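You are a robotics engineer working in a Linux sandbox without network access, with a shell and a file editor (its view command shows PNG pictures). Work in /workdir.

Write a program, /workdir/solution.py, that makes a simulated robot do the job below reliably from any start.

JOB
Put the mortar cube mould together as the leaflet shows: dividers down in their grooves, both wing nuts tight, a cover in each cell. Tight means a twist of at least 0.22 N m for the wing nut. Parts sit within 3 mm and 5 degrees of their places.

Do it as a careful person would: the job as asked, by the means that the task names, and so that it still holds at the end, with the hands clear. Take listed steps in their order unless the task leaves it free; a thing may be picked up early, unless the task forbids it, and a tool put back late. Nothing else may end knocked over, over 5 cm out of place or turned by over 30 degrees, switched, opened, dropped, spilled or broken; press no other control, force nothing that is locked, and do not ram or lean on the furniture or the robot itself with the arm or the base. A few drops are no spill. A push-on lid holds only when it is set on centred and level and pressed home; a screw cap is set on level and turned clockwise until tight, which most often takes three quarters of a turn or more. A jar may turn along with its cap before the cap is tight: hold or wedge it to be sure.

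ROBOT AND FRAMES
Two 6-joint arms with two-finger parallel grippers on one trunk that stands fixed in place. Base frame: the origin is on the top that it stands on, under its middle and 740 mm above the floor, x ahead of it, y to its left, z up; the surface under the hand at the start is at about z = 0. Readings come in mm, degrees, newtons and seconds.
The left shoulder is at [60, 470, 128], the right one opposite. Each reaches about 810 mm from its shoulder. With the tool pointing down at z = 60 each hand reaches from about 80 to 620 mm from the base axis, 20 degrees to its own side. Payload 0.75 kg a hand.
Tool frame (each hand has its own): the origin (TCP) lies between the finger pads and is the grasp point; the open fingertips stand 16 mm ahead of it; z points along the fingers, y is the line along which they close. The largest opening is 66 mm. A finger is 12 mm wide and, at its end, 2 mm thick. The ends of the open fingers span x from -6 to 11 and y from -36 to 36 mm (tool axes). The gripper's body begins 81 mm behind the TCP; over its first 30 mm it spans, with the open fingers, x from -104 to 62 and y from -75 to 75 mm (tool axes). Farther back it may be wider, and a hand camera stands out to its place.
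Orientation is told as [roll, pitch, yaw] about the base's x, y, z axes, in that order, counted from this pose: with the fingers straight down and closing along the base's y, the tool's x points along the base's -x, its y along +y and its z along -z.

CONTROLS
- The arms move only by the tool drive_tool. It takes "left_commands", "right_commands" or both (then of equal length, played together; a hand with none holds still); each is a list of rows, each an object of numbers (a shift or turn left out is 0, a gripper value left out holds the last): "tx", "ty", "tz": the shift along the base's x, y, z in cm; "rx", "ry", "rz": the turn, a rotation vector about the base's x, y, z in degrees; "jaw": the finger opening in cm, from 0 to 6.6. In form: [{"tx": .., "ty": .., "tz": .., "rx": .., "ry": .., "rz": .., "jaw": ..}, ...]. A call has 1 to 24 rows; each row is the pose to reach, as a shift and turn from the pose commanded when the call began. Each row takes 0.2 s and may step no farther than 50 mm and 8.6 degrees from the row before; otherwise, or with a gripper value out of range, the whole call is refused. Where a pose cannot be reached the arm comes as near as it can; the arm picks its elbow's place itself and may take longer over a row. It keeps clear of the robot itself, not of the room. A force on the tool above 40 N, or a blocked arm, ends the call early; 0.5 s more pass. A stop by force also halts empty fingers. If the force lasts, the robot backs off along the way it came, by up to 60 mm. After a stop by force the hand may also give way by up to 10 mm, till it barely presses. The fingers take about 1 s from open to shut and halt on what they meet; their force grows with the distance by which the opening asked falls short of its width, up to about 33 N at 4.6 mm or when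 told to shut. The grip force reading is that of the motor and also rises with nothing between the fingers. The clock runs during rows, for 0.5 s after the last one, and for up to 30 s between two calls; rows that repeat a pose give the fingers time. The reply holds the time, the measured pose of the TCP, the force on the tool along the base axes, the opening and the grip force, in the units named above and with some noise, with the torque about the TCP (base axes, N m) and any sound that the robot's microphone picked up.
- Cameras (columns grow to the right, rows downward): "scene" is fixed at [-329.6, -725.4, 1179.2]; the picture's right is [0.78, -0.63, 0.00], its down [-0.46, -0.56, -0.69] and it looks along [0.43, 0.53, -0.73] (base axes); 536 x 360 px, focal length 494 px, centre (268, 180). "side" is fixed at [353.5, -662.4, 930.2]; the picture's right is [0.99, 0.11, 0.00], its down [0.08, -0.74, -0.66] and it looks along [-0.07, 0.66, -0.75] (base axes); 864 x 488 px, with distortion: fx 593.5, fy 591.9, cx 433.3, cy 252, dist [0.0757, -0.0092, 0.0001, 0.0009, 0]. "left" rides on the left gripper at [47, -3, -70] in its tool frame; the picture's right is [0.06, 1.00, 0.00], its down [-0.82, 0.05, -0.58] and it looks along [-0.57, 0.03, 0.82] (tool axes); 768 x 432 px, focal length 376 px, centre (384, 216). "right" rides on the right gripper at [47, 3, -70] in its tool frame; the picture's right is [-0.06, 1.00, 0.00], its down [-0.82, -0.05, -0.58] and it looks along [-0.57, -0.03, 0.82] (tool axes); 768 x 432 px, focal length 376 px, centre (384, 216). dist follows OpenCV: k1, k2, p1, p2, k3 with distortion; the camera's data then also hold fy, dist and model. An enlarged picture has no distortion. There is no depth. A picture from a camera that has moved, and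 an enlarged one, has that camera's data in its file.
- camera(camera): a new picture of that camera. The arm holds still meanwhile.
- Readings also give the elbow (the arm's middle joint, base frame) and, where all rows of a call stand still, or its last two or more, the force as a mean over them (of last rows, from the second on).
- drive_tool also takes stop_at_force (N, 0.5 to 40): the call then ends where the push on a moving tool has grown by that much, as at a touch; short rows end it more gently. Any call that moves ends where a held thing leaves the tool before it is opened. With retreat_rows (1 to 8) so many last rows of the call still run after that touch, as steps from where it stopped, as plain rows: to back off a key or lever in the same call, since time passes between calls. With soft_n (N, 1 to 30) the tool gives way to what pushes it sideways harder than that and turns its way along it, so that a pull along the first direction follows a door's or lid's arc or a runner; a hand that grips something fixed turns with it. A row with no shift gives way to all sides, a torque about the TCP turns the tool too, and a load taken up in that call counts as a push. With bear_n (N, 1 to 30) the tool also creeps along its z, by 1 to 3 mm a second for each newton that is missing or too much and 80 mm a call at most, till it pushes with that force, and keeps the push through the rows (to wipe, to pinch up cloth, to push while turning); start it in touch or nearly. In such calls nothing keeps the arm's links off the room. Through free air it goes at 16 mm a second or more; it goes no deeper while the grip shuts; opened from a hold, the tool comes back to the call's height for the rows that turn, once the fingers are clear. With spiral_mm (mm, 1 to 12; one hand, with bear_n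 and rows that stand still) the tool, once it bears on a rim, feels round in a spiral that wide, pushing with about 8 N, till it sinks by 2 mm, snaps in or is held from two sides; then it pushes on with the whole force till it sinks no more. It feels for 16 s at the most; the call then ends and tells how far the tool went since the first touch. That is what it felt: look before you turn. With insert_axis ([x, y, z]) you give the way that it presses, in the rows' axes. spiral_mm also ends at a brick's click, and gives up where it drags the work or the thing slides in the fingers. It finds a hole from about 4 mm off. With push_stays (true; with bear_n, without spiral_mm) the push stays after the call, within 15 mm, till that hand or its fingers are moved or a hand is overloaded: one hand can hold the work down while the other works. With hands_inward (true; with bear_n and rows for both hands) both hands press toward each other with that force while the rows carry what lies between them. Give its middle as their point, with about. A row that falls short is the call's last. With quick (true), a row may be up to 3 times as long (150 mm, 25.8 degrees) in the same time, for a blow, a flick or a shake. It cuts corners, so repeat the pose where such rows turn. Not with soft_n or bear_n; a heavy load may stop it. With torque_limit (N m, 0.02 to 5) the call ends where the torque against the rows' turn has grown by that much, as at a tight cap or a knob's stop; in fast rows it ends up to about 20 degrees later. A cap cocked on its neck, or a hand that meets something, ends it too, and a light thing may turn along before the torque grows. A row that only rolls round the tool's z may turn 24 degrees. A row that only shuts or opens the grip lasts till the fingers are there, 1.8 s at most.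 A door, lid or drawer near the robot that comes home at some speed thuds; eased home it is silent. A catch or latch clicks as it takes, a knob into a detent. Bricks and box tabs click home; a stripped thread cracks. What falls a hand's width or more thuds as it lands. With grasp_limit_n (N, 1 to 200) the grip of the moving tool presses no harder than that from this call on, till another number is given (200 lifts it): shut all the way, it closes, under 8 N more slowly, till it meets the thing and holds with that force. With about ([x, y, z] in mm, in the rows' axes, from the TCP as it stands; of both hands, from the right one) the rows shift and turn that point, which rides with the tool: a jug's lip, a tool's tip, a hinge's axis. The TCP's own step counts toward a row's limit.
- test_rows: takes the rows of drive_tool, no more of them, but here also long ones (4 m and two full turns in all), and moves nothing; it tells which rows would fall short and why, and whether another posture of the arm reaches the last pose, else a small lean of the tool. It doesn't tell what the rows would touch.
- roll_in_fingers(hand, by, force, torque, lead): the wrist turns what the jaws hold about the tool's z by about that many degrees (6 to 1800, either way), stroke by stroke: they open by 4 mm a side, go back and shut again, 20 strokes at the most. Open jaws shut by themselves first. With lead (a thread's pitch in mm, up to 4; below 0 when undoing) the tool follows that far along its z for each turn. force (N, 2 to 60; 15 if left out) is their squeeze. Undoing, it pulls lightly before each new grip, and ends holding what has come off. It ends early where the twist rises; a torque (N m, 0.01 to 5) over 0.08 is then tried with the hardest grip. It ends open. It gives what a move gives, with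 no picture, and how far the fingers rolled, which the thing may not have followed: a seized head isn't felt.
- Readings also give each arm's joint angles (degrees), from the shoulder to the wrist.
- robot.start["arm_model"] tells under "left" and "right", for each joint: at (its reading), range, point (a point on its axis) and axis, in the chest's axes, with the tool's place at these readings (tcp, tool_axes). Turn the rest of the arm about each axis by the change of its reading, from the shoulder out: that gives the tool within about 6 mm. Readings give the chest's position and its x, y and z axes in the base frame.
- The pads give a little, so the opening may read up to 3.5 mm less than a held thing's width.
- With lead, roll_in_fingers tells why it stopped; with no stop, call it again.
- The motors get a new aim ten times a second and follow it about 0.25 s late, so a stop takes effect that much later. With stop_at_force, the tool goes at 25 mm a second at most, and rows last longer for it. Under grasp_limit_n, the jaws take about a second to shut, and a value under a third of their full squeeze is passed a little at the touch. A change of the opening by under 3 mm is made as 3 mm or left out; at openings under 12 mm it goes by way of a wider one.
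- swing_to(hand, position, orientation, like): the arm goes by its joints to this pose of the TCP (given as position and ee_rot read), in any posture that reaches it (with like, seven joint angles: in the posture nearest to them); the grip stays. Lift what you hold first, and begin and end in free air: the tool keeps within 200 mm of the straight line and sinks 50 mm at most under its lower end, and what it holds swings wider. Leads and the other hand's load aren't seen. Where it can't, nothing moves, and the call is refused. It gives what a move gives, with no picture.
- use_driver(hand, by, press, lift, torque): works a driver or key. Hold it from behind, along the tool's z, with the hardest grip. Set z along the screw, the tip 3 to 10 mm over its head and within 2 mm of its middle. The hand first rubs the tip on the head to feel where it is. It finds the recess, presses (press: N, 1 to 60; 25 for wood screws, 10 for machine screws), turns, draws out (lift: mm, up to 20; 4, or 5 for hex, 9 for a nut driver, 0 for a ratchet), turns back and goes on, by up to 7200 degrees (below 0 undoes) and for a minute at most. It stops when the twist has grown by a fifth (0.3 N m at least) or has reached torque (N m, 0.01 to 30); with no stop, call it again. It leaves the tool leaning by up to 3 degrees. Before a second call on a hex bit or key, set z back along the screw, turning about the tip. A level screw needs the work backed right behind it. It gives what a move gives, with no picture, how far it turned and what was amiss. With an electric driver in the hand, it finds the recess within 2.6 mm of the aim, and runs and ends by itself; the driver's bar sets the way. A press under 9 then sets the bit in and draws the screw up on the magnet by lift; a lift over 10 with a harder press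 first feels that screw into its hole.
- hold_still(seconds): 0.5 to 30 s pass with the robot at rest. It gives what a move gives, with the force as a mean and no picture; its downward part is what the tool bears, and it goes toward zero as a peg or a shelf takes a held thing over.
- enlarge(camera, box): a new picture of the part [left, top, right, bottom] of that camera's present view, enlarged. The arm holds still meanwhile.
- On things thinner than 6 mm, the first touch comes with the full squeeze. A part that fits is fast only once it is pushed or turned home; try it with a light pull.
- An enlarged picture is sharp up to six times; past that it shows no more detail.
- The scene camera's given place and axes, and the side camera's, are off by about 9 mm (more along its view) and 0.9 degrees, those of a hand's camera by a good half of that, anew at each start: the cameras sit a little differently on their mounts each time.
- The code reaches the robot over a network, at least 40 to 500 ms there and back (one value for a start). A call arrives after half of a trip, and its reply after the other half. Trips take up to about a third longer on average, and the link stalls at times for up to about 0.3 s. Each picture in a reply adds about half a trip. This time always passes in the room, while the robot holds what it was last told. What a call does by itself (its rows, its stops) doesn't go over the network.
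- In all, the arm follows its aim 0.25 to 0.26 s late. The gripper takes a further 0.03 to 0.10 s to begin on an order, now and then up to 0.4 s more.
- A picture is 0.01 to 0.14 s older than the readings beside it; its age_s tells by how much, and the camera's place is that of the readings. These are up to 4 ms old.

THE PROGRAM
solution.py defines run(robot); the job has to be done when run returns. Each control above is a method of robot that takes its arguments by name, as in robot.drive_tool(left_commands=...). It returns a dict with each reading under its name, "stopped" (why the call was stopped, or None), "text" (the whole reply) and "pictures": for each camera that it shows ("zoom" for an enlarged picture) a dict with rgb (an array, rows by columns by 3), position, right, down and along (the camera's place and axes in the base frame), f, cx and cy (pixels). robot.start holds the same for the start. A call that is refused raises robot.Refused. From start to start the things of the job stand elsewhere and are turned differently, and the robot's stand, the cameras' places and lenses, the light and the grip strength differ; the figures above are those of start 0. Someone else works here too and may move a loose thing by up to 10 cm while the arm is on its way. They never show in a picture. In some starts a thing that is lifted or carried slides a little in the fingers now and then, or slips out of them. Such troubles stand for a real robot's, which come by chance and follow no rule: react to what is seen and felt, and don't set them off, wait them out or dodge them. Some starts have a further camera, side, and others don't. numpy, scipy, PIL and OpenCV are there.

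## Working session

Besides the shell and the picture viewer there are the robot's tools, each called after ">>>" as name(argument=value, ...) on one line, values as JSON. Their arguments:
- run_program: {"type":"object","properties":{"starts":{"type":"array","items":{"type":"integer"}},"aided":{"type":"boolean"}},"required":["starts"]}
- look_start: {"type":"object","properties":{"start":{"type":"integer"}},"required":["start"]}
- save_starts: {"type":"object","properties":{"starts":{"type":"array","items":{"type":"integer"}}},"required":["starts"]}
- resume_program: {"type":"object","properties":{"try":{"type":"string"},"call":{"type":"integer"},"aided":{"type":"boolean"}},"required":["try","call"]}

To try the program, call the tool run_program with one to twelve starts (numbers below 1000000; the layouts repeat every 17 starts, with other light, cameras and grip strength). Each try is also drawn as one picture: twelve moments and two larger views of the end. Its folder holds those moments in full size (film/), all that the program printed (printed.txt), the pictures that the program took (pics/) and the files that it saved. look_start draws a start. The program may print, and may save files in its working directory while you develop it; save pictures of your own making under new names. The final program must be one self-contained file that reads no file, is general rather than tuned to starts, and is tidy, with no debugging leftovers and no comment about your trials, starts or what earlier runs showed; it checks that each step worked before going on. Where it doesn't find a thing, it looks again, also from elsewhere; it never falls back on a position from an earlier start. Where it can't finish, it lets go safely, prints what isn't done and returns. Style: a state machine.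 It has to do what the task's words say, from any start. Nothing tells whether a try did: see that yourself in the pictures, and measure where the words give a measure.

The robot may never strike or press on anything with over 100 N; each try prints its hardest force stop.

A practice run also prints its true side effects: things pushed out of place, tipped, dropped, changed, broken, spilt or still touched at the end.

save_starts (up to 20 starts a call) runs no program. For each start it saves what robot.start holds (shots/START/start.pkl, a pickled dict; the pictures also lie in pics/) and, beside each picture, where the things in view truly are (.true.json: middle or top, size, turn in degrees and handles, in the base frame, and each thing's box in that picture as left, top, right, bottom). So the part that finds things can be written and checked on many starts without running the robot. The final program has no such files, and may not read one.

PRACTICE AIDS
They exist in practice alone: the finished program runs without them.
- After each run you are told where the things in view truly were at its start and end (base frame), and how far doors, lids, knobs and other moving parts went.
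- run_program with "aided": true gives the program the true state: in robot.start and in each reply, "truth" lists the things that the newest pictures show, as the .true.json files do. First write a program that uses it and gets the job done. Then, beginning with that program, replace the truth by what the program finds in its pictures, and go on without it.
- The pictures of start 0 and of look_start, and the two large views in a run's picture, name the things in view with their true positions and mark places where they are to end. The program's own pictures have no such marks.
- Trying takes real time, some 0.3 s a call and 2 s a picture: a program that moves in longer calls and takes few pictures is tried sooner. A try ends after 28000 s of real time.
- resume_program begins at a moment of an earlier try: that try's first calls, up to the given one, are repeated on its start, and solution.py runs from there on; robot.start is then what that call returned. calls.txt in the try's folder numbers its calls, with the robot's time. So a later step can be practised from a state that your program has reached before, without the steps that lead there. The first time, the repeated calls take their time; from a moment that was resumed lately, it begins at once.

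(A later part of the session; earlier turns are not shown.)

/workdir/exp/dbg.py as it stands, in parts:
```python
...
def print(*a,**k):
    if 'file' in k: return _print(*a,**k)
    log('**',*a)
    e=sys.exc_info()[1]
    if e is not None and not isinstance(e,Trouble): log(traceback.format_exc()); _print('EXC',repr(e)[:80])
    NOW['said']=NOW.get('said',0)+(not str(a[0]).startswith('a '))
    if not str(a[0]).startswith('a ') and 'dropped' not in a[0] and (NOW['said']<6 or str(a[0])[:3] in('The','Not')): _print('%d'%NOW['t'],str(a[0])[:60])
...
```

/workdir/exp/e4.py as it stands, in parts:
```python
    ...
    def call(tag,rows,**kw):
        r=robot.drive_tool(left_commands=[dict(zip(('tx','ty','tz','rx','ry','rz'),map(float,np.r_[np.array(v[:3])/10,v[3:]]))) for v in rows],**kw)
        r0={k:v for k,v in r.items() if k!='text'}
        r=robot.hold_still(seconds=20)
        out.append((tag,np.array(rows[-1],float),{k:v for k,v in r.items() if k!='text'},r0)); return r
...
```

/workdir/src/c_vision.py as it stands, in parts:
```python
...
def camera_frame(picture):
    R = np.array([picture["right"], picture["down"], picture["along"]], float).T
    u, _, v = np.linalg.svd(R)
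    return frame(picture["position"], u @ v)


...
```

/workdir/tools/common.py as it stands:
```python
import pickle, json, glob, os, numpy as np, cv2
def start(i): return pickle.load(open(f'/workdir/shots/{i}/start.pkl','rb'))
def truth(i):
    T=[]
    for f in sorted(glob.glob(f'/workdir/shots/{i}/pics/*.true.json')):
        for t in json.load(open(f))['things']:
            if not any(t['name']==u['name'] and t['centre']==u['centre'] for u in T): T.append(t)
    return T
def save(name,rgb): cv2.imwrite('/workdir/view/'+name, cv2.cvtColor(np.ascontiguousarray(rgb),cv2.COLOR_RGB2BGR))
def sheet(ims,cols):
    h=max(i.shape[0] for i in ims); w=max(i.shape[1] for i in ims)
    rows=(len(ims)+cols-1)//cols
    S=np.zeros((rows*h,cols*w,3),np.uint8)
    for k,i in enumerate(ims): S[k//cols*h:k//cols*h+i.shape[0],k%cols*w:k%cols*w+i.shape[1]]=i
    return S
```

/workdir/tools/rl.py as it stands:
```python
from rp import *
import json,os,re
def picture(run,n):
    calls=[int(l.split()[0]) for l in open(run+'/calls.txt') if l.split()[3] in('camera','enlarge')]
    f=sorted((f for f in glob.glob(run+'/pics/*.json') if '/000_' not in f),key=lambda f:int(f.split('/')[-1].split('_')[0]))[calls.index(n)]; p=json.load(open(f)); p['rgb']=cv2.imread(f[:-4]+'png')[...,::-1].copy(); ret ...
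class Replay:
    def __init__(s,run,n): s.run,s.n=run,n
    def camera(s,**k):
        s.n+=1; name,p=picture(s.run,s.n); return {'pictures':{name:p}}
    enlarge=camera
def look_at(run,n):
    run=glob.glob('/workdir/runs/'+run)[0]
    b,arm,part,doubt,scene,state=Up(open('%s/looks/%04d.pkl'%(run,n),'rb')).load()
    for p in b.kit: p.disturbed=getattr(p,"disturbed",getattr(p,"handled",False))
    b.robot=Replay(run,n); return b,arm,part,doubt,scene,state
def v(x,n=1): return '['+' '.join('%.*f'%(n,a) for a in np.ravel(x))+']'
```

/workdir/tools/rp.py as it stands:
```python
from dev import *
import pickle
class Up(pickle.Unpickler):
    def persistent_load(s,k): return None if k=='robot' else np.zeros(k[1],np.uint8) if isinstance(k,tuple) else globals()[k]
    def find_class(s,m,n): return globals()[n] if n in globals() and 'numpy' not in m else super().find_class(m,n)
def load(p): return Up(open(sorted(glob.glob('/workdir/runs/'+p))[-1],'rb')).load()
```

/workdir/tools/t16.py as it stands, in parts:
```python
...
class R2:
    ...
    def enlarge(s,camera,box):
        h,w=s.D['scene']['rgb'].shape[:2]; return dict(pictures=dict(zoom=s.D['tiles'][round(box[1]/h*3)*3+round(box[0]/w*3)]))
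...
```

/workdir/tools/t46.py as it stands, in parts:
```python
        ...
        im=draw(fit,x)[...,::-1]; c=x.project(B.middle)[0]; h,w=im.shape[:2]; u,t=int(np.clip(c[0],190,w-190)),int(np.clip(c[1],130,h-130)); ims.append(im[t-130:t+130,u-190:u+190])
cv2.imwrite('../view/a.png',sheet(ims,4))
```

>>> run_program(starts=[242,243,244,245,246,247,248,249,250,251,252,253])

```text
start 242: the program ran to its end; ended at 1912 s after 1116 calls; force stops 0; side effects: none; picture: runs/067_start242/film.png
truly, at the start (base frame, mm): mould plate middle [352.0, 124.0, 49.0], turned -94.0 degrees; mould wall middle [457.0, 232.0, 25.0], turned 96.0 degrees; mould wall middle [477.0, -16.0, 25.0], turned 78.0 degrees; divider middle [285.0, 439.0, 31.0], turned -107.0 degrees; divider middle [274.0, 404.0, 31.0], turned -107.0 degrees; divider middle [264.0, 370.0, 31.0], turned -107.0 degrees; divider middle [253.0, 336.0, 31.0], turned -107.0 degrees; filling collar middle [407.0, -195.0, 10.0], turned 9.0 degrees; spacer middle [225.0, 178.0, 10.0], turned 157.0 degrees; spacer middle [132.0, -141.0, 10.0], turned 23.0 degrees; cell cover middle [589.0, 396.0, 20.0], turned 163.0 degrees; cell cover middle [85.0, 191.0, 20.0], turned 125.0 degrees; cell cover middle [464.0, 473.0, 20.0], turned -90.0 degrees; wing nut middle [336.0, -78.0, 9.0], turned -112.0 degrees; wing nut middle [205.0, -16.0, 9.0], turned 116.0 degrees; pier brick middle [438.0, -359.0, 17.0], turned 93.0 degrees
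truly, at the end (base frame, mm): mould plate middle [352.0, 124.0, 49.0], turned -94.0 degrees; mould wall middle [384.0, 121.0, 39.0], turned -94.0 degrees; mould wall middle [319.0, 127.0, 39.0], turned 86.0 degrees; divider middle [349.0, 96.0, 39.0], turned -95.0 degrees; divider middle [358.0, 207.0, 39.0], turned 86.0 degrees; divider middle [345.0, 41.0, 39.0], turned 85.0 degrees; divider middle [354.0, 152.0, 39.0], turned -95.0 degrees; filling collar middle [351.0, 124.0, 74.0], turned 86.0 degrees; spacer middle [361.0, 250.0, 80.0], turned -88.0 degrees; spacer middle [342.0, -1.0, 80.0], turned -72.0 degrees; cell cover middle [355.0, 180.0, 78.0], turned 86.0 degrees; cell cover middle [347.0, 68.0, 78.0], turned 176.0 degrees; cell cover middle [353.0, 123.0, 78.0], turned -95.0 degrees; wing nut middle [361.0, 250.0, 102.0], turned 65.0 degrees; wing nut middle [342.0, -1.0, 102.0], turned 25.0 degrees; keystone middle [474.0, -780.0, 36.0], turned -95.0 degrees
grasp: the left hand was stopped: stopped in row 8 (left hand): the held thing left the tool; the commanded pose is now the measured one
a wall is in place
a wall is in place
a divider is in place
a divider is in place
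a divider is in place
a divider is in place
a collar is in place
a spacer is in place
a spacer is in place
a wing nut is in place
a wing nut is in place
a wing nut is tight after 5.5 turns
a wing nut is tight after 5.3 turns
a wing nut is tight after 5.5 turns
a cover is in place
a cover is in place
a cover is in place
The mould is together.

start 243: the program ran to its end; ended at 1846 s after 1120 calls; force stops 0; side effects: none; picture: runs/067_start243/film.png
truly, at the start (base frame, mm): mould plate middle [350.0, 113.0, 49.0], turned -88.0 degrees; mould wall middle [476.0, 132.0, 25.0], turned 74.0 degrees; mould wall middle [189.0, 149.0, 25.0], turned 98.0 degrees; divider middle [269.0, 404.0, 31.0], turned -94.0 degrees; divider middle [266.0, 368.0, 31.0], turned -94.0 degrees; divider middle [264.0, 332.0, 31.0], turned -94.0 degrees; divider middle [261.0, 297.0, 31.0], turned -94.0 degrees; filling collar middle [377.0, -190.0, 10.0], turned 0.0 degrees; spacer middle [65.0, 225.0, 10.0], turned 165.0 degrees; spacer middle [256.0, -289.0, 10.0], turned -63.0 degrees; cell cover middle [365.0, 359.0, 20.0], turned 50.0 degrees; cell cover middle [333.0, 531.0, 20.0], turned 25.0 degrees; cell cover middle [492.0, 368.0, 20.0], turned 143.0 degrees; wing nut middle [111.0, 33.0, 9.0], turned -1.0 degrees; wing nut middle [180.0, -32.0, 9.0], turned -66.0 degrees; pier brick middle [438.0, -359.0, 17.0], turned 93.0 degrees
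truly, at the end (base frame, mm): mould plate middle [350.0, 113.0, 49.0], turned -88.0 degrees; mould wall middle [382.0, 113.0, 39.0], turned -88.0 degrees; mould wall middle [317.0, 111.0, 39.0], turned 91.0 degrees; divider middle [352.0, 28.0, 39.0], turned -88.0 degrees; divider middle [347.0, 196.0, 39.0], turned 91.0 degrees; divider middle [350.0, 84.0, 39.0], turned 92.0 degrees; divider middle [349.0, 140.0, 39.0], turned -89.0 degrees; filling collar middle [350.0, 113.0, 74.0], turned 91.0 degrees; spacer middle [347.0, 239.0, 80.0], turned 174.0 degrees; spacer middle [353.0, -13.0, 80.0], turned 117.0 degrees; cell cover middle [348.0, 168.0, 78.0], turned 2.0 degrees; cell cover middle [350.0, 57.0, 78.0], turned -178.0 degrees; cell cover middle [350.0, 112.0, 78.0], turned -89.0 degrees; wing nut middle [353.0, -13.0, 102.0], turned 67.0 degrees; wing nut middle [347.0, 239.0, 102.0], turned 95.0 degrees; keystone middle [474.0, -780.0, 36.0], turned -95.0 degrees
a wall is in place
a wall is in place
a divider is in place
a divider is in place
a divider is in place
a divider is in place
carry: the collar has slid in the fingers
a collar is in place
a spacer is in place
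a spacer is in place
reach: the wing nut is not where it was
a wing nut is in place
a wing nut is in place
a wing nut is tight after 5.3 turns
a wing nut is tight after 5.4 turns
a wing nut is tight after 5.3 turns
a cover is in place
a cover is in place
a cover is in place
The mould is together.

start 244: the program ran to its end; ended at 1629 s after 1047 calls; force stops 0; side effects: none; picture: runs/067_start244/film.png
truly, at the start (base frame, mm): mould plate middle [333.0, 138.0, 49.0], turned -82.0 degrees; mould wall middle [435.0, 120.0, 25.0], turned -93.0 degrees; mould wall middle [499.0, 3.0, 25.0], turned 100.0 degrees; divider middle [307.0, 457.0, 31.0], turned -89.0 degrees; divider middle [308.0, 421.0, 31.0], turned -89.0 degrees; divider middle [309.0, 385.0, 31.0], turned -89.0 degrees; divider middle [309.0, 349.0, 31.0], turned -89.0 degrees; filling collar middle [366.0, -220.0, 10.0], turned -165.0 degrees; spacer middle [127.0, 29.0, 10.0], turned -107.0 degrees; spacer middle [400.0, -81.0, 10.0], turned -84.0 degrees; cell cover middle [314.0, 528.0, 20.0], turned 18.0 degrees; cell cover middle [524.0, 395.0, 20.0], turned 111.0 degrees; cell cover middle [110.0, 251.0, 20.0], turned 159.0 degrees; wing nut middle [212.0, 80.0, 9.0], turned -55.0 degrees; wing nut middle [272.0, -60.0, 9.0], turned 21.0 degrees; pier brick middle [438.0, -359.0, 17.0], turned 93.0 degrees
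truly, at the end (base frame, mm): mould plate middle [333.0, 138.0, 49.0], turned -82.0 degrees; mould wall middle [365.0, 142.0, 39.0], turned -82.0 degrees; mould wall middle [301.0, 133.0, 39.0], turned 98.0 degrees; divider middle [345.0, 54.0, 39.0], turned -82.0 degrees; divider middle [320.0, 221.0, 39.0], turned 98.0 degrees; divider middle [337.0, 109.0, 39.0], turned -82.0 degrees; divider middle [330.0, 165.0, 39.0], turned -82.0 degrees; filling collar middle [333.0, 138.0, 74.0], turned -82.0 degrees; spacer middle [315.0, 262.0, 80.0], turned -115.0 degrees; spacer middle [351.0, 13.0, 80.0], turned -91.0 degrees; cell cover middle [326.0, 194.0, 78.0], turned 8.0 degrees; cell cover middle [334.0, 136.0, 78.0], turned 8.0 degrees; cell cover middle [341.0, 81.0, 78.0], turned -82.0 degrees; wing nut middle [350.0, 13.0, 102.0], turned -43.0 degrees; wing nut middle [315.0, 263.0, 102.0], turned -12.0 degrees; keystone middle [474.0, -780.0, 36.0], turned -95.0 degrees
a wall is in place
a wall is in place
a divider is in place
a divider is in place
a divider is in place
a divider is in place
a collar is in place
a spacer is in place
a spacer is in place
reach: the wing nut has moved
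a wing nut is in place
a wing nut is in place
a wing nut is tight after 5.5 turns
a wing nut is tight after 5.3 turns
a wing nut is tight after 5.5 turns
a cover is in place
a cover is in place
a cover is in place
The mould is together.

start 245: the program ran to its end; ended at 2197 s after 1111 calls; force stops 0; side effects: none; picture: runs/067_start245/film.png
truly, at the start (base frame, mm): mould plate middle [349.0, 77.0, 49.0], turned -91.0 degrees; mould wall middle [482.0, 240.0, 25.0], turned -84.0 degrees; mould wall middle [436.0, 21.0, 25.0], turned 92.0 degrees; divider middle [297.0, 420.0, 31.0], turned -68.0 degrees; divider middle [310.0, 387.0, 31.0], turned -68.0 degrees; divider middle [324.0, 354.0, 31.0], turned -68.0 degrees; divider middle [337.0, 320.0, 31.0], turned -68.0 degrees; filling collar middle [341.0, -190.0, 10.0], turned 4.0 degrees; spacer middle [258.0, 12.0, 10.0], turned -58.0 degrees; spacer middle [279.0, -287.0, 10.0], turned 119.0 degrees; cell cover middle [451.0, 507.0, 20.0], turned 124.0 degrees; cell cover middle [420.0, 329.0, 20.0], turned 88.0 degrees; cell cover middle [220.0, 224.0, 20.0], turned 136.0 degrees; wing nut middle [478.0, -38.0, 9.0], turned -87.0 degrees; wing nut middle [194.0, 35.0, 9.0], turned -4.0 degrees; pier brick middle [438.0, -359.0, 17.0], turned 93.0 degrees
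truly, at the end (base frame, mm): mould plate middle [349.0, 77.0, 49.0], turned -91.0 degrees; mould wall middle [317.0, 77.0, 39.0], turned 89.0 degrees; mould wall middle [382.0, 75.0, 39.0], turned -91.0 degrees; divider middle [348.0, -8.0, 39.0], turned 89.0 degrees; divider middle [350.0, 160.0, 39.0], turned 89.0 degrees; divider middle [350.0, 48.0, 39.0], turned -91.0 degrees; divider middle [350.0, 104.0, 39.0], turned -91.0 degrees; filling collar middle [349.0, 77.0, 74.0], turned 89.0 degrees; spacer middle [352.0, 202.0, 80.0], turned -69.0 degrees; spacer middle [347.0, -50.0, 80.0], turned -144.0 degrees; cell cover middle [351.0, 132.0, 78.0], turned -91.0 degrees; cell cover middle [350.0, 76.0, 78.0], turned -91.0 degrees; cell cover middle [349.0, 19.0, 78.0], turned -91.0 degrees; wing nut middle [351.0, 203.0, 102.0], turned 58.0 degrees; wing nut middle [347.0, -49.0, 102.0], turned 80.0 degrees; keystone middle [474.0, -780.0, 36.0], turned -95.0 degrees
a wall is in place
a wall is in place
a divider is in place
a divider is in place
a divider is in place
a divider is in place
a collar is in place
a spacer is in place
a spacer is in place
a wing nut is in place
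a wing nut is in place
a wing nut is tight after 5.5 turns
a wing nut is tight after 5.3 turns
a wing nut is tight after 5.5 turns
a cover is in place
a cover is in place
insert: the cover has slid in the fingers
a cover is in place
The mould is together.

start 246: the program ran to its end; ended at 1754 s after 1019 calls; force stops 0; side effects: none; picture: runs/067_start246/film.png
truly, at the start (base frame, mm): mould plate middle [263.0, 241.0, 49.0], turned -170.0 degrees; mould wall middle [502.0, 276.0, 25.0], turned -84.0 degrees; mould wall middle [404.0, 39.0, 25.0], turned 177.0 degrees; divider middle [244.0, 481.0, 31.0], turned -109.0 degrees; divider middle [232.0, 446.0, 31.0], turned -109.0 degrees; divider middle [221.0, 412.0, 31.0], turned -109.0 degrees; divider middle [209.0, 378.0, 31.0], turned -109.0 degrees; filling collar middle [179.0, -147.0, 10.0], turned -154.0 degrees; spacer middle [178.0, 111.0, 10.0], turned 111.0 degrees; spacer middle [508.0, -91.0, 10.0], turned -169.0 degrees; cell cover middle [366.0, 541.0, 20.0], turned -115.0 degrees; cell cover middle [632.0, 453.0, 20.0], turned -25.0 degrees; cell cover middle [356.0, 433.0, 20.0], turned 50.0 degrees; wing nut middle [142.0, 17.0, 9.0], turned 149.0 degrees; wing nut middle [366.0, -76.0, 9.0], turned 139.0 degrees; arch slab middle [362.0, -575.0, 45.0], turned -90.0 degrees
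truly, at the end (base frame, mm): mould plate middle [263.0, 241.0, 49.0], turned -170.0 degrees; mould wall middle [268.0, 210.0, 39.0], turned -170.0 degrees; mould wall middle [257.0, 273.0, 39.0], turned 10.0 degrees; divider middle [290.0, 247.0, 39.0], turned -170.0 degrees; divider middle [235.0, 237.0, 39.0], turned -170.0 degrees; divider middle [345.0, 257.0, 39.0], turned -170.0 degrees; divider middle [179.0, 226.0, 39.0], turned -170.0 degrees; filling collar middle [262.0, 241.0, 74.0], turned -170.0 degrees; spacer middle [386.0, 264.0, 80.0], turned 45.0 degrees; spacer middle [139.0, 220.0, 80.0], turned 33.0 degrees; cell cover middle [317.0, 251.0, 78.0], turned -80.0 degrees; cell cover middle [207.0, 232.0, 78.0], turned 100.0 degrees; cell cover middle [262.0, 242.0, 78.0], turned 9.0 degrees; wing nut middle [387.0, 264.0, 102.0], turned 55.0 degrees; wing nut middle [139.0, 219.0, 102.0], turned -148.0 degrees; skewback middle [348.0, -836.0, 19.0], turned -94.0 degrees
a wall is in place
a wall is in place
a divider is in place
a divider is in place
a divider is in place
a divider is in place
a collar is in place
a spacer is in place
a spacer is in place
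a wing nut is in place
a wing nut is in place
a wing nut is tight after 5.5 turns
a wing nut is tight after 5.3 turns
a wing nut is tight after 5.5 turns
a cover is in place
carry: the cover has slid in the fingers
a cover is in place
a cover is in place
The mould is together.

start 247: the program ran to its end; ended at 1875 s after 1154 calls; force stops 0; side effects: none; picture: runs/067_start247/film.png
truly, at the start (base frame, mm): mould plate middle [358.0, 43.0, 49.0], turned -91.0 degrees; mould wall middle [390.0, 430.0, 25.0], turned -107.0 degrees; mould wall middle [476.0, -33.0, 25.0], turned 72.0 degrees; divider middle [284.0, 482.0, 31.0], turned -88.0 degrees; divider middle [285.0, 446.0, 31.0], turned -88.0 degrees; divider middle [287.0, 410.0, 31.0], turned -88.0 degrees; divider middle [288.0, 374.0, 31.0], turned -88.0 degrees; filling collar middle [335.0, -202.0, 10.0], turned 0.0 degrees; spacer middle [257.0, 35.0, 10.0], turned -97.0 degrees; spacer middle [156.0, -131.0, 10.0], turned 86.0 degrees; cell cover middle [148.0, 191.0, 20.0], turned -121.0 degrees; cell cover middle [62.0, 270.0, 20.0], turned 79.0 degrees; cell cover middle [315.0, 265.0, 20.0], turned -35.0 degrees; wing nut middle [234.0, -89.0, 9.0], turned -16.0 degrees; wing nut middle [423.0, -280.0, 9.0], turned -31.0 degrees; pier brick middle [438.0, -359.0, 17.0], turned 93.0 degrees
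truly, at the end (base frame, mm): mould plate middle [358.0, 43.0, 49.0], turned -91.0 degrees; mould wall middle [326.0, 43.0, 39.0], turned 89.0 degrees; mould wall middle [391.0, 42.0, 39.0], turned -91.0 degrees; divider middle [358.0, -42.0, 39.0], turned 89.0 degrees; divider middle [360.0, 127.0, 39.0], turned 89.0 degrees; divider middle [357.0, 15.0, 39.0], turned 89.0 degrees; divider middle [359.0, 71.0, 39.0], turned 89.0 degrees; filling collar middle [358.0, 44.0, 74.0], turned -91.0 degrees; spacer middle [360.0, 169.0, 80.0], turned -84.0 degrees; spacer middle [357.0, -83.0, 80.0], turned -7.0 degrees; cell cover middle [359.0, 42.0, 78.0], turned 89.0 degrees; cell cover middle [359.0, -14.0, 78.0], turned -91.0 degrees; cell cover middle [360.0, 99.0, 78.0], turned -90.0 degrees; wing nut middle [356.0, -83.0, 102.0], turned 111.0 degrees; wing nut middle [360.0, 169.0, 102.0], turned 124.0 degrees; keystone middle [474.0, -780.0, 36.0], turned -95.0 degrees
a wall is in place
a wall is in place
a divider is in place
a divider is in place
a divider is in place
a divider is in place
a collar is in place
a spacer is in place
a spacer is in place
a wing nut is in place
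reach: the wing nut is not where it was
a wing nut is in place
a wing nut is tight after 5.4 turns
a wing nut is tight after 5.3 turns
a wing nut is tight after 5.4 turns
a cover is in place
a cover is in place
a cover is in place
The mould is together.

start 248: the program ran to its end; ended at 1738 s after 1004 calls; force stops 0; side effects: none; picture: runs/067_start248/film.png
truly, at the start (base frame, mm): mould plate middle [212.0, 165.0, 49.0], turned 173.0 degrees; mould wall middle [449.0, 276.0, 25.0], turned -82.0 degrees; mould wall middle [480.0, -36.0, 25.0], turned 71.0 degrees; divider middle [310.0, 391.0, 31.0], turned -101.0 degrees; divider middle [303.0, 356.0, 31.0], turned -101.0 degrees; divider middle [296.0, 320.0, 31.0], turned -101.0 degrees; divider middle [289.0, 285.0, 31.0], turned -101.0 degrees; filling collar middle [230.0, 10.0, 10.0], turned -167.0 degrees; spacer middle [411.0, 126.0, 10.0], turned 7.0 degrees; spacer middle [362.0, -243.0, 10.0], turned 44.0 degrees; cell cover middle [408.0, 485.0, 20.0], turned 113.0 degrees; cell cover middle [283.0, 468.0, 20.0], turned 78.0 degrees; cell cover middle [508.0, 465.0, 20.0], turned 144.0 degrees; wing nut middle [217.0, -146.0, 9.0], turned 84.0 degrees; wing nut middle [298.0, -265.0, 9.0], turned 147.0 degrees; pier brick middle [438.0, -359.0, 17.0], turned 93.0 degrees
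truly, at the end (base frame, mm): mould plate middle [212.0, 165.0, 49.0], turned 173.0 degrees; mould wall middle [209.0, 133.0, 39.0], turned 173.0 degrees; mould wall middle [217.0, 197.0, 39.0], turned -7.0 degrees; divider middle [130.0, 176.0, 39.0], turned -7.0 degrees; divider middle [296.0, 154.0, 39.0], turned -7.0 degrees; divider middle [185.0, 168.0, 39.0], turned 173.0 degrees; divider middle [240.0, 161.0, 39.0], turned 173.0 degrees; filling collar middle [213.0, 166.0, 74.0], turned 173.0 degrees; spacer middle [337.0, 149.0, 80.0], turned 16.0 degrees; spacer middle [88.0, 182.0, 80.0], turned 15.0 degrees; cell cover middle [269.0, 157.0, 78.0], turned 173.0 degrees; cell cover middle [158.0, 171.0, 78.0], turned 83.0 degrees; cell cover middle [213.0, 164.0, 78.0], turned 172.0 degrees; wing nut middle [337.0, 149.0, 102.0], turned -87.0 degrees; wing nut middle [87.0, 181.0, 102.0], turned 31.0 degrees; keystone middle [474.0, -780.0, 36.0], turned -95.0 degrees
a wall is in place
a wall is in place
a divider is in place
a divider is in place
a divider is in place
a divider is in place
a collar is in place
a spacer is in place
a spacer is in place
a wing nut is in place
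a wing nut is in place
a wing nut is tight after 5.5 turns
a wing nut is tight after 5.3 turns
a wing nut is tight after 5.5 turns
a cover is in place
a cover is in place
a cover is in place
The mould is together.

start 249: the program ran to its end; ended at 1760 s after 1067 calls; force stops 0; side effects: none; picture: runs/067_start249/film.png
truly, at the start (base frame, mm): mould plate middle [324.0, 127.0, 49.0], turned -91.0 degrees; mould wall middle [496.0, 126.0, 25.0], turned -87.0 degrees; mould wall middle [319.0, -285.0, 25.0], turned 4.0 degrees; divider middle [271.0, 463.0, 31.0], turned -117.0 degrees; divider middle [255.0, 431.0, 31.0], turned -117.0 degrees; divider middle [238.0, 399.0, 31.0], turned -117.0 degrees; divider middle [222.0, 367.0, 31.0], turned -117.0 degrees; filling collar middle [365.0, -198.0, 10.0], turned 4.0 degrees; spacer middle [421.0, 183.0, 10.0], turned -98.0 degrees; spacer middle [149.0, -2.0, 10.0], turned -8.0 degrees; cell cover middle [598.0, 472.0, 20.0], turned 84.0 degrees; cell cover middle [402.0, 325.0, 20.0], turned 156.0 degrees; cell cover middle [200.0, 271.0, 20.0], turned -36.0 degrees; wing nut middle [176.0, 144.0, 9.0], turned -39.0 degrees; wing nut middle [208.0, -24.0, 9.0], turned 55.0 degrees; pier brick middle [438.0, -359.0, 17.0], turned 93.0 degrees
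truly, at the end (base frame, mm): mould plate middle [324.0, 127.0, 49.0], turned -91.0 degrees; mould wall middle [356.0, 126.0, 39.0], turned -91.0 degrees; mould wall middle [291.0, 127.0, 39.0], turned 89.0 degrees; divider middle [323.0, 154.0, 39.0], turned -91.0 degrees; divider middle [323.0, 98.0, 39.0], turned -91.0 degrees; divider middle [325.0, 211.0, 39.0], turned -91.0 degrees; divider middle [322.0, 42.0, 39.0], turned 89.0 degrees; filling collar middle [324.0, 126.0, 74.0], turned -91.0 degrees; spacer middle [326.0, 252.0, 80.0], turned 50.0 degrees; spacer middle [322.0, 1.0, 80.0], turned 52.0 degrees; cell cover middle [325.0, 181.0, 78.0], turned -91.0 degrees; cell cover middle [324.0, 126.0, 78.0], turned 90.0 degrees; cell cover middle [323.0, 70.0, 78.0], turned 89.0 degrees; wing nut middle [326.0, 253.0, 102.0], turned 150.0 degrees; wing nut middle [322.0, 1.0, 102.0], turned -93.0 degrees; keystone middle [474.0, -780.0, 36.0], turned -95.0 degrees
a wall is in place
choose: no way is found to take a wall to its place
a wall is in place
a divider is in place
a divider is in place
a divider is in place
a divider is in place
a collar is in place
a spacer is in place
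a spacer is in place
a wing nut is in place
a wing nut is in place
a wing nut is tight after 5.5 turns
a wing nut is tight after 5.3 turns
a wing nut is tight after 5.6 turns
a cover is in place
a cover is in place
a cover is in place
The mould is together.

start 250: the program ran to its end; ended at 1953 s after 1133 calls; force stops 0; side effects: none; picture: runs/067_start250/film.png
truly, at the start (base frame, mm): mould plate middle [352.0, 65.0, 49.0], turned -90.0 degrees; mould wall middle [229.0, 156.0, 25.0], turned 96.0 degrees; mould wall middle [446.0, -80.0, 25.0], turned 96.0 degrees; divider middle [130.0, 305.0, 31.0], turned -85.0 degrees; divider middle [133.0, 269.0, 31.0], turned -85.0 degrees; divider middle [137.0, 233.0, 31.0], turned -85.0 degrees; divider middle [140.0, 198.0, 31.0], turned -85.0 degrees; filling collar middle [543.0, -294.0, 10.0], turned 2.0 degrees; spacer middle [298.0, -124.0, 10.0], turned 38.0 degrees; spacer middle [162.0, -90.0, 10.0], turned 140.0 degrees; cell cover middle [320.0, 489.0, 20.0], turned 99.0 degrees; cell cover middle [328.0, 300.0, 20.0], turned 23.0 degrees; cell cover middle [460.0, 295.0, 20.0], turned 119.0 degrees; wing nut middle [468.0, 145.0, 9.0], turned -36.0 degrees; wing nut middle [505.0, -206.0, 9.0], turned 103.0 degrees; pier brick middle [438.0, -409.0, 17.0], turned 93.0 degrees
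truly, at the end (base frame, mm): mould plate middle [352.0, 65.0, 49.0], turned -90.0 degrees; mould wall middle [320.0, 65.0, 39.0], turned 90.0 degrees; mould wall middle [384.0, 65.0, 39.0], turned -90.0 degrees; divider middle [352.0, 148.0, 39.0], turned 90.0 degrees; divider middle [351.0, -19.0, 39.0], turned 90.0 degrees; divider middle [351.0, 37.0, 39.0], turned 90.0 degrees; divider middle [352.0, 93.0, 39.0], turned -90.0 degrees; filling collar middle [352.0, 65.0, 74.0], turned 90.0 degrees; spacer middle [352.0, -61.0, 80.0], turned 38.0 degrees; spacer middle [352.0, 190.0, 80.0], turned 110.0 degrees; cell cover middle [352.0, 8.0, 78.0], turned -90.0 degrees; cell cover middle [352.0, 120.0, 78.0], turned -90.0 degrees; cell cover middle [353.0, 65.0, 78.0], turned -90.0 degrees; wing nut middle [352.0, 191.0, 102.0], turned 97.0 degrees; wing nut middle [352.0, -61.0, 102.0], turned -56.0 degrees; keystone middle [474.0, -830.0, 36.0], turned -95.0 degrees
a wall is in place
a wall is in place
a divider is in place
a divider is in place
a divider is in place
a divider is in place
reach: the collar has moved
a collar is in place
a spacer is in place
a spacer is in place
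a wing nut is in place
a wing nut is in place
a wing nut is tight after 5.5 turns
a wing nut is tight after 5.5 turns
a wing nut is tight after 5.6 turns
a cover is in place
carry: the cover has slid in the fingers
a cover is in place
a cover is in place
The mould is together.

start 251: the program ran to its end; ended at 2079 s after 1165 calls; force stops 2, the hardest at 40 N; side effects: none; picture: runs/067_start251/film.png
truly, at the start (base frame, mm): mould plate middle [360.0, 67.0, 49.0], turned -93.0 degrees; mould wall middle [474.0, 210.0, 25.0], turned -91.0 degrees; mould wall middle [494.0, -75.0, 25.0], turned 84.0 degrees; divider middle [396.0, 372.0, 31.0], turned -124.0 degrees; divider middle [375.0, 342.0, 31.0], turned -124.0 degrees; divider middle [355.0, 313.0, 31.0], turned -124.0 degrees; divider middle [335.0, 283.0, 31.0], turned -124.0 degrees; filling collar middle [296.0, -276.0, 10.0], turned 15.0 degrees; spacer middle [138.0, 89.0, 10.0], turned 56.0 degrees; spacer middle [256.0, -29.0, 10.0], turned -142.0 degrees; cell cover middle [144.0, 164.0, 20.0], turned -96.0 degrees; cell cover middle [228.0, 206.0, 20.0], turned -50.0 degrees; cell cover middle [210.0, 291.0, 20.0], turned -102.0 degrees; wing nut middle [371.0, -155.0, 9.0], turned 114.0 degrees; wing nut middle [221.0, 119.0, 9.0], turned -104.0 degrees; pier brick middle [438.0, -409.0, 17.0], turned 93.0 degrees
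truly, at the end (base frame, mm): mould plate middle [360.0, 67.0, 49.0], turned -93.0 degrees; mould wall middle [328.0, 69.0, 39.0], turned 87.0 degrees; mould wall middle [393.0, 65.0, 39.0], turned -93.0 degrees; divider middle [362.0, 94.0, 39.0], turned 87.0 degrees; divider middle [360.0, 38.0, 39.0], turned 86.0 degrees; divider middle [366.0, 150.0, 39.0], turned -94.0 degrees; divider middle [356.0, -18.0, 39.0], turned 86.0 degrees; filling collar middle [361.0, 67.0, 74.0], turned -94.0 degrees; spacer middle [368.0, 192.0, 80.0], turned 68.0 degrees; spacer middle [353.0, -59.0, 80.0], turned 107.0 degrees; cell cover middle [363.0, 122.0, 78.0], turned -3.0 degrees; cell cover middle [361.0, 66.0, 78.0], turned 177.0 degrees; cell cover middle [357.0, 10.0, 78.0], turned 87.0 degrees; wing nut middle [368.0, 193.0, 102.0], turned 161.0 degrees; wing nut middle [353.0, -59.0, 102.0], turned -138.0 degrees; keystone middle [474.0, -830.0, 36.0], turned -95.0 degrees
a wall is in place
a wall is in place
a divider is in place
a divider is in place
a divider is in place
a divider is in place
a collar is in place
a spacer is in place
a spacer is in place
a wing nut is in place
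grasp: the right hand was stopped: stopped in row 7 (right hand): the force on the tool passed its limit at 40 N (the readings are from after the stop); the commanded pose is now the measured one
grasp: the right hand was stopped: stopped in row 7 (right hand): the force on the tool passed its limit at 40 N (the readings are from after the stop); the commanded pose is now the measured one
a wing nut is in place
a wing nut is tight after 5.6 turns
a wing nut is tight after 5.3 turns
a wing nut is tight after 5.6 turns
a cover is in place
a cover is in place
grasp: the fingers have missed the cover
reach: the cover has moved
a cover is in place
The mould is together.

start 252: the program ran to its end; ended at 3510 s after 1511 calls; force stops 2, the hardest at 44 N; side effects: none; picture: runs/067_start252/film.png
truly, at the start (base frame, mm): mould plate middle [213.0, 44.0, 49.0], turned 1.0 degrees; mould wall middle [447.0, 239.0, 25.0], turned -95.0 degrees; mould wall middle [468.0, -4.0, 25.0], turned -90.0 degrees; divider middle [344.0, 286.0, 31.0], turned -112.0 degrees; divider middle [331.0, 252.0, 31.0], turned -112.0 degrees; divider middle [317.0, 219.0, 31.0], turned -112.0 degrees; divider middle [304.0, 186.0, 31.0], turned -112.0 degrees; filling collar middle [289.0, -236.0, 10.0], turned 11.0 degrees; spacer middle [144.0, 202.0, 10.0], turned 150.0 degrees; spacer middle [397.0, -35.0, 10.0], turned 90.0 degrees; cell cover middle [243.0, 447.0, 20.0], turned -150.0 degrees; cell cover middle [416.0, 573.0, 20.0], turned -38.0 degrees; cell cover middle [419.0, 414.0, 20.0], turned -128.0 degrees; wing nut middle [225.0, -53.0, 9.0], turned -2.0 degrees; wing nut middle [493.0, 221.0, 9.0], turned -94.0 degrees; pier brick middle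 [438.0, -359.0, 17.0], turned 93.0 degrees
truly, at the end (base frame, mm): mould plate middle [210.0, 30.0, 49.0], turned 7.0 degrees; mould wall middle [206.0, 62.0, 39.0], turned 7.0 degrees; mould wall middle [214.0, -2.0, 39.0], turned -173.0 degrees; divider middle [127.0, 20.0, 39.0], turned 7.0 degrees; divider middle [293.0, 40.0, 39.0], turned 7.0 degrees; divider middle [182.0, 27.0, 39.0], turned -173.0 degrees; divider middle [238.0, 33.0, 39.0], turned -173.0 degrees; filling collar middle [209.0, 30.0, 74.0], turned -173.0 degrees; spacer middle [334.0, 46.0, 80.0], turned -108.0 degrees; spacer middle [85.0, 15.0, 80.0], turned 180.0 degrees; cell cover middle [243.0, 447.0, 20.0], turned -150.0 degrees; cell cover middle [416.0, 573.0, 20.0], turned -38.0 degrees; cell cover middle [419.0, 414.0, 20.0], turned -128.0 degrees; wing nut middle [85.0, 14.0, 102.0], turned 61.0 degrees; wing nut middle [335.0, 46.0, 102.0], turned 165.0 degrees; keystone middle [474.0, -780.0, 36.0], turned -95.0 degrees
a wall is in place
a wall is in place
a divider is in place
a divider is in place
a divider is in place
a divider is in place
a collar is in place
a spacer is in place
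a spacer is in place
a wing nut is in place
insert: the right hand was stopped: stopped in row 5 (right hand): the force on the tool passed its limit at 40 N (the readings are from after the stop); the commanded pose is now the measured one
a wing nut is in place
tighten: the fingers came down on a wing
a wing nut is tight after 5.2 turns
tighten: the left hand was stopped: stopped in row 8 (left hand): the force on the tool passed its limit at 44 N (the readings are from after the stop); the commanded pose is now the measured one
tighten: a wing nut is not seen on its stud
choose: no way is found to take a wing nut to its place
choose: no way is found to take a wing nut to its place
reach: the wing nut is not where it was
reach: the wing nut is not where it was
reach: the wing nut is not where it was
reach: the wing nut is not where it was
choose: no way is found to take a wing nut to its place
choose: no way is found to take a wing nut to its place
choose: no way is found to take a wing nut to its place
reach: the wing nut is not where it was
Not done: wing nut, cover, cover, cover, tightening the wing nuts

start 253: the program ran to its end; ended at 1752 s after 1040 calls; force stops 0; side effects: none; picture: runs/067_start253/film.png
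truly, at the start (base frame, mm): mould plate middle [359.0, 66.0, 49.0], turned -88.0 degrees; mould wall middle [486.0, 204.0, 25.0], turned -80.0 degrees; mould wall middle [453.0, -59.0, 25.0], turned 91.0 degrees; divider middle [324.0, 372.0, 31.0], turned -61.0 degrees; divider middle [342.0, 341.0, 31.0], turned -61.0 degrees; divider middle [360.0, 309.0, 31.0], turned -61.0 degrees; divider middle [377.0, 278.0, 31.0], turned -61.0 degrees; filling collar middle [353.0, -240.0, 10.0], turned 5.0 degrees; spacer middle [226.0, -30.0, 10.0], turned 153.0 degrees; spacer middle [502.0, -125.0, 10.0], turned -53.0 degrees; cell cover middle [276.0, 460.0, 20.0], turned 66.0 degrees; cell cover middle [221.0, 364.0, 20.0], turned -179.0 degrees; cell cover middle [408.0, 498.0, 20.0], turned 98.0 degrees; wing nut middle [131.0, -122.0, 9.0], turned -145.0 degrees; wing nut middle [196.0, -117.0, 9.0], turned -138.0 degrees; pier brick middle [438.0, -409.0, 17.0], turned 93.0 degrees
truly, at the end (base frame, mm): mould plate middle [360.0, 66.0, 49.0], turned -88.0 degrees; mould wall middle [327.0, 65.0, 39.0], turned 92.0 degrees; mould wall middle [391.0, 67.0, 39.0], turned -88.0 degrees; divider middle [362.0, -18.0, 39.0], turned 92.0 degrees; divider middle [358.0, 150.0, 39.0], turned 92.0 degrees; divider middle [360.0, 38.0, 39.0], turned 92.0 degrees; divider middle [358.0, 94.0, 39.0], turned 91.0 degrees; filling collar middle [360.0, 66.0, 74.0], turned 92.0 degrees; spacer middle [356.0, 192.0, 80.0], turned 78.0 degrees; spacer middle [363.0, -59.0, 80.0], turned 34.0 degrees; cell cover middle [358.0, 121.0, 78.0], turned 2.0 degrees; cell cover middle [362.0, 10.0, 78.0], turned 2.0 degrees; cell cover middle [360.0, 66.0, 78.0], turned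 2.0 degrees; wing nut middle [356.0, 192.0, 102.0], turned -38.0 degrees; wing nut middle [363.0, -59.0, 102.0], turned 35.0 degrees; keystone middle [474.0, -830.0, 36.0], turned -95.0 degrees
insert: the wall has slid in the fingers
a wall is in place
a divider is in place
a divider is in place
a divider is in place
a divider is in place
a collar is in place
a spacer is in place
a spacer is in place
a wing nut is in place
a wing nut is in place
a wing nut is tight after 5.3 turns
a wing nut is tight after 5.3 turns
a wing nut is tight after 5.4 turns
a cover is in place
carry: the left hand was stopped: stopped in row 7 (left hand): the held thing left the tool; the commanded pose is now the measured one
a cover is in place
a cover is in place
The mould is together.
```

View /workdir/runs/067_start252/film.png

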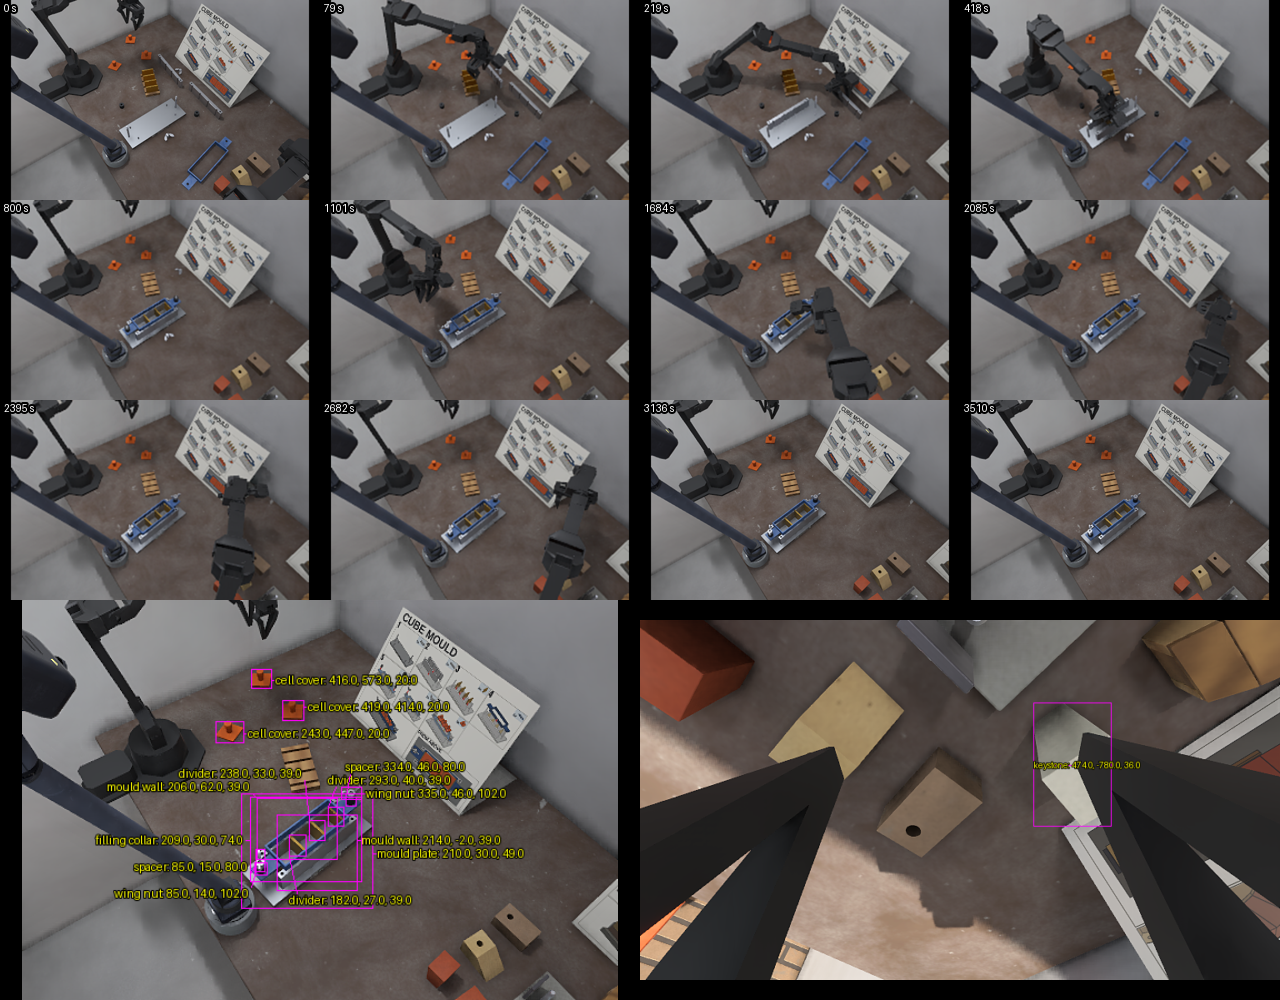

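```bash
cd /workdir; cp solution.py backup/solution_067.py; ls runs/067_start252 runs/067_start252/film; grep -n -i "stop" runs/067_start252/calls.txt | head -20 | cut -c1-200; sed -n 1,5p runs/067_start252/calls.txt | cut -c1-200; cat exp/r.py
```

```text
runs/067_start252:
calls.txt
film
film.png
pics
printed.txt
solution.py

runs/067_start252/film:
00_0s.png
01_79s.png
02_219s.png
03_418s.png
04_800s.png
05_1101s.png
06_1684s.png
07_2085s.png
08_2395s.png
09_2682s.png
10_3136s.png
11_3510s.png
1 1.2 s hold_still
2 1.5 s camera
3 3.0 s hold_still
4 3.3 s camera
5 3.8 s camera
RESUME='/workdir/runs/063_start219/job_0375_choose.pkl'
UNTIL=lambda job: job.open_seats and job.open_seats[0].shape is COLLAR
```

```bash
cd /workdir/runs/067_start252; awk '$2>1380 && $2<1720' calls.txt | awk '{printf "%s:%s:%s ", $1,$2,substr($4,1,4)} END{print ""}' | fold -w 200; ls pics | wc -l; ls pics | tail -5; cat printed.txt | head -20 | cut -c1-100
```

```text
759:1383.8:driv 760:1385.2:driv 761:1387.3:driv 762:1393.0:driv 763:1395.3:driv 764:1398.1:driv 765:1398.4:came 766:1401.2:driv 767:1402.8:driv 768:1405.2:driv 769:1409.9:driv 770:1411.3:driv 771:1413
.3:driv 772:1419.0:driv 773:1421.2:driv 774:1424.0:driv 775:1424.4:came 776:1426.6:driv 777:1428.2:driv 778:1430.6:driv 779:1435.2:driv 780:1436.6:driv 781:1438.4:driv 782:1444.1:driv 783:1446.1:driv 
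784:1448.9:driv 785:1449.2:came 786:1452.0:driv 787:1453.6:driv 788:1455.2:driv 789:1457.6:driv 790:1462.2:driv 791:1463.7:driv 792:1465.5:driv 793:1471.2:driv 794:1473.4:driv 795:1476.2:driv 796:1476
.5:came 797:1478.8:driv 798:1480.6:driv 799:1482.4:driv 800:1484.8:driv 801:1489.4:driv 802:1490.8:driv 803:1492.6:driv 804:1498.3:driv 805:1500.5:driv 806:1503.3:driv 807:1503.6:came 808:1506.0:driv 
809:1507.6:driv 810:1509.2:driv 811:1511.8:driv 812:1516.5:driv 813:1517.9:driv 814:1519.7:driv 815:1525.4:driv 816:1527.7:driv 817:1530.6:driv 818:1530.9:came 819:1533.1:driv 820:1534.7:driv 821:1536
.3:driv 822:1538.8:driv 823:1541.3:driv 824:1542.3:driv 825:1543.6:hold 826:1544.7:driv 827:1546.0:hold 828:1547.0:driv 829:1548.3:hold 830:1549.3:driv 831:1550.6:hold 832:1552.1:driv 833:1553.9:driv 
834:1559.4:driv 835:1562.2:driv 836:1562.5:came 837:1564.6:driv 838:1567.0:driv 839:1575.7:driv 840:1577.1:driv 841:1578.9:driv 842:1584.6:driv 843:1586.2:driv 844:1589.0:driv 845:1589.3:came 846:1591
.9:driv 847:1593.5:driv 848:1595.1:driv 849:1597.6:driv 850:1599.9:driv 851:1601.2:hold 852:1604.0:driv 853:1605.3:hold 854:1607.0:driv 855:1607.3:came 856:1609.7:hold 857:1611.0:hold 858:1616.8:driv 
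859:1617.8:driv 860:1618.1:test 861:1623.8:driv 862:1627.3:driv 863:1630.1:driv 864:1630.4:came 865:1638.5:enla 866:1670.0:hold 867:1671.3:hold 868:1671.7:test 869:1675.6:driv 870:1675.9:came 871:1684
.3:enla 872:1694.2:driv 873:1697.7:driv 874:1700.5:driv 875:1700.8:test 876:1706.5:driv 877:1711.1:driv 878:1711.4:came 879:1718.9:enla 
990
987_zoom.png
992_right.json
992_right.png
995_right.json
995_right.png
a wall is in place
a wall is in place
a divider is in place
a divider is in place
a divider is in place
a divider is in place
a collar is in place
a spacer is in place
a spacer is in place
a wing nut is in place
insert: the right hand was stopped: stopped in row 5 (right hand): the force on the tool passed its 
a wing nut is in place
tighten: the fingers came down on a wing
a wing nut is tight after 5.2 turns
tighten: the left hand was stopped: stopped in row 8 (left hand): the force on the tool passed its l
tighten: a wing nut is not seen on its stud
choose: no way is found to take a wing nut to its place
choose: no way is found to take a wing nut to its place
reach: the wing nut is not where it was
reach: the wing nut is not where it was
```

```bash
cd /workdir/tools; cat > pc.py <<'E'
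# pc.py run cols width call...: the pictures of these calls
from rl import *
from common import sheet
run=glob.glob('/workdir/runs/'+sys.argv[1])[0]; w=int(sys.argv[3]); ims=[]
for n in sys.argv[4:]:
    name,p=picture(run,int(n)); im=(255*(p['rgb'][...,::-1]/255.)**.75).astype(np.uint8); im=cv2.resize(im,(w,w*432//768))
    cv2.putText(im,n+' '+name,(4,16),0,.55,(0,255,255),1); ims.append(im); print(n,name,v(p['position'],0),v(p['along'],2))
cv2.imwrite('../view/a.png',sheet(ims,int(sys.argv[2])))
E
awk '$2>880 && $2<1384 && $4!="drive_tool"' ../runs/067_start252/calls.txt | awk '{printf "%s:%d:%s ", $1,$2,substr($4,1,1)} END{print ""}' | fold -w 200; python pc.py 067_start252 3 500 818 836 845 855 864 865
```

```text
558:886:c 559:887:e 562:890:c 563:891:e 567:897:h 568:898:h 570:901:c 571:901:e 572:902:t 574:904:c 575:905:e 578:908:c 579:909:e 584:915:c 585:916:e 589:921:c 590:922:e 594:928:c 595:928:e 600:948:c 
610:973:c 619:999:c 628:1024:c 637:1050:c 646:1078:c 656:1107:c 660:1116:h 662:1120:h 664:1122:c 673:1149:c 682:1178:c 693:1207:c 702:1234:c 709:1252:c 718:1276:c 727:1300:c 737:1326:c 747:1351:c 756:
1374:c 
818 left [284 44 208] [0.66 -0.02 -0.75]
836 left [114 14 213] [-0.27 0.34 -0.90]
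845 left [113 14 211] [-0.26 0.34 -0.90]
855 left [114 15 214] [-0.26 0.34 -0.90]
864 right [207 -135 139] [-0.48 0.71 -0.51]
865 zoom [-100 -478 980] [0.34 0.48 -0.81]
```

View /workdir/view/a.png

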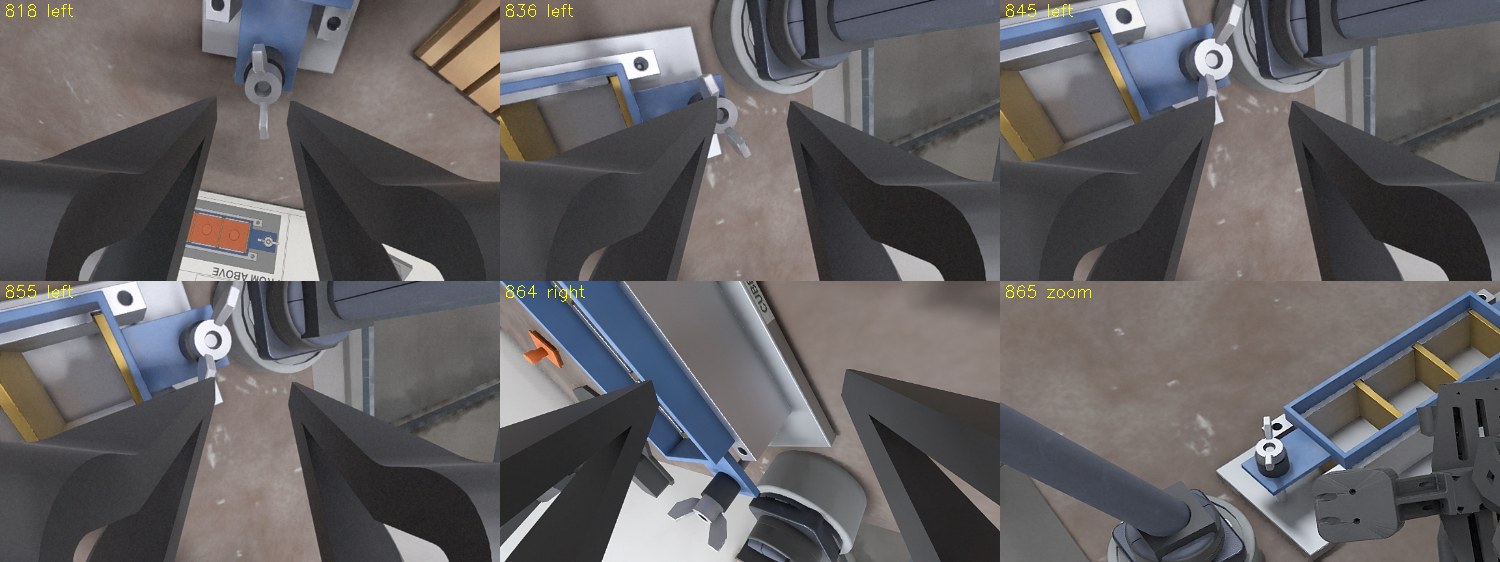

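```bash
cd /workdir; cat > solution.py <<'E'
import cv2
def run(robot):
    print(robot.start['text'][:1500])
    p=robot.enlarge(camera='scene',box=[120.,130.,330.,290.])['pictures']['zoom']; cv2.imwrite('z.png',p['rgb'][...,::-1])
    p=robot.camera(camera='left')['pictures']['left']; cv2.imwrite('l.png',p['rgb'][...,::-1])
E
```

```text
(no output)
```

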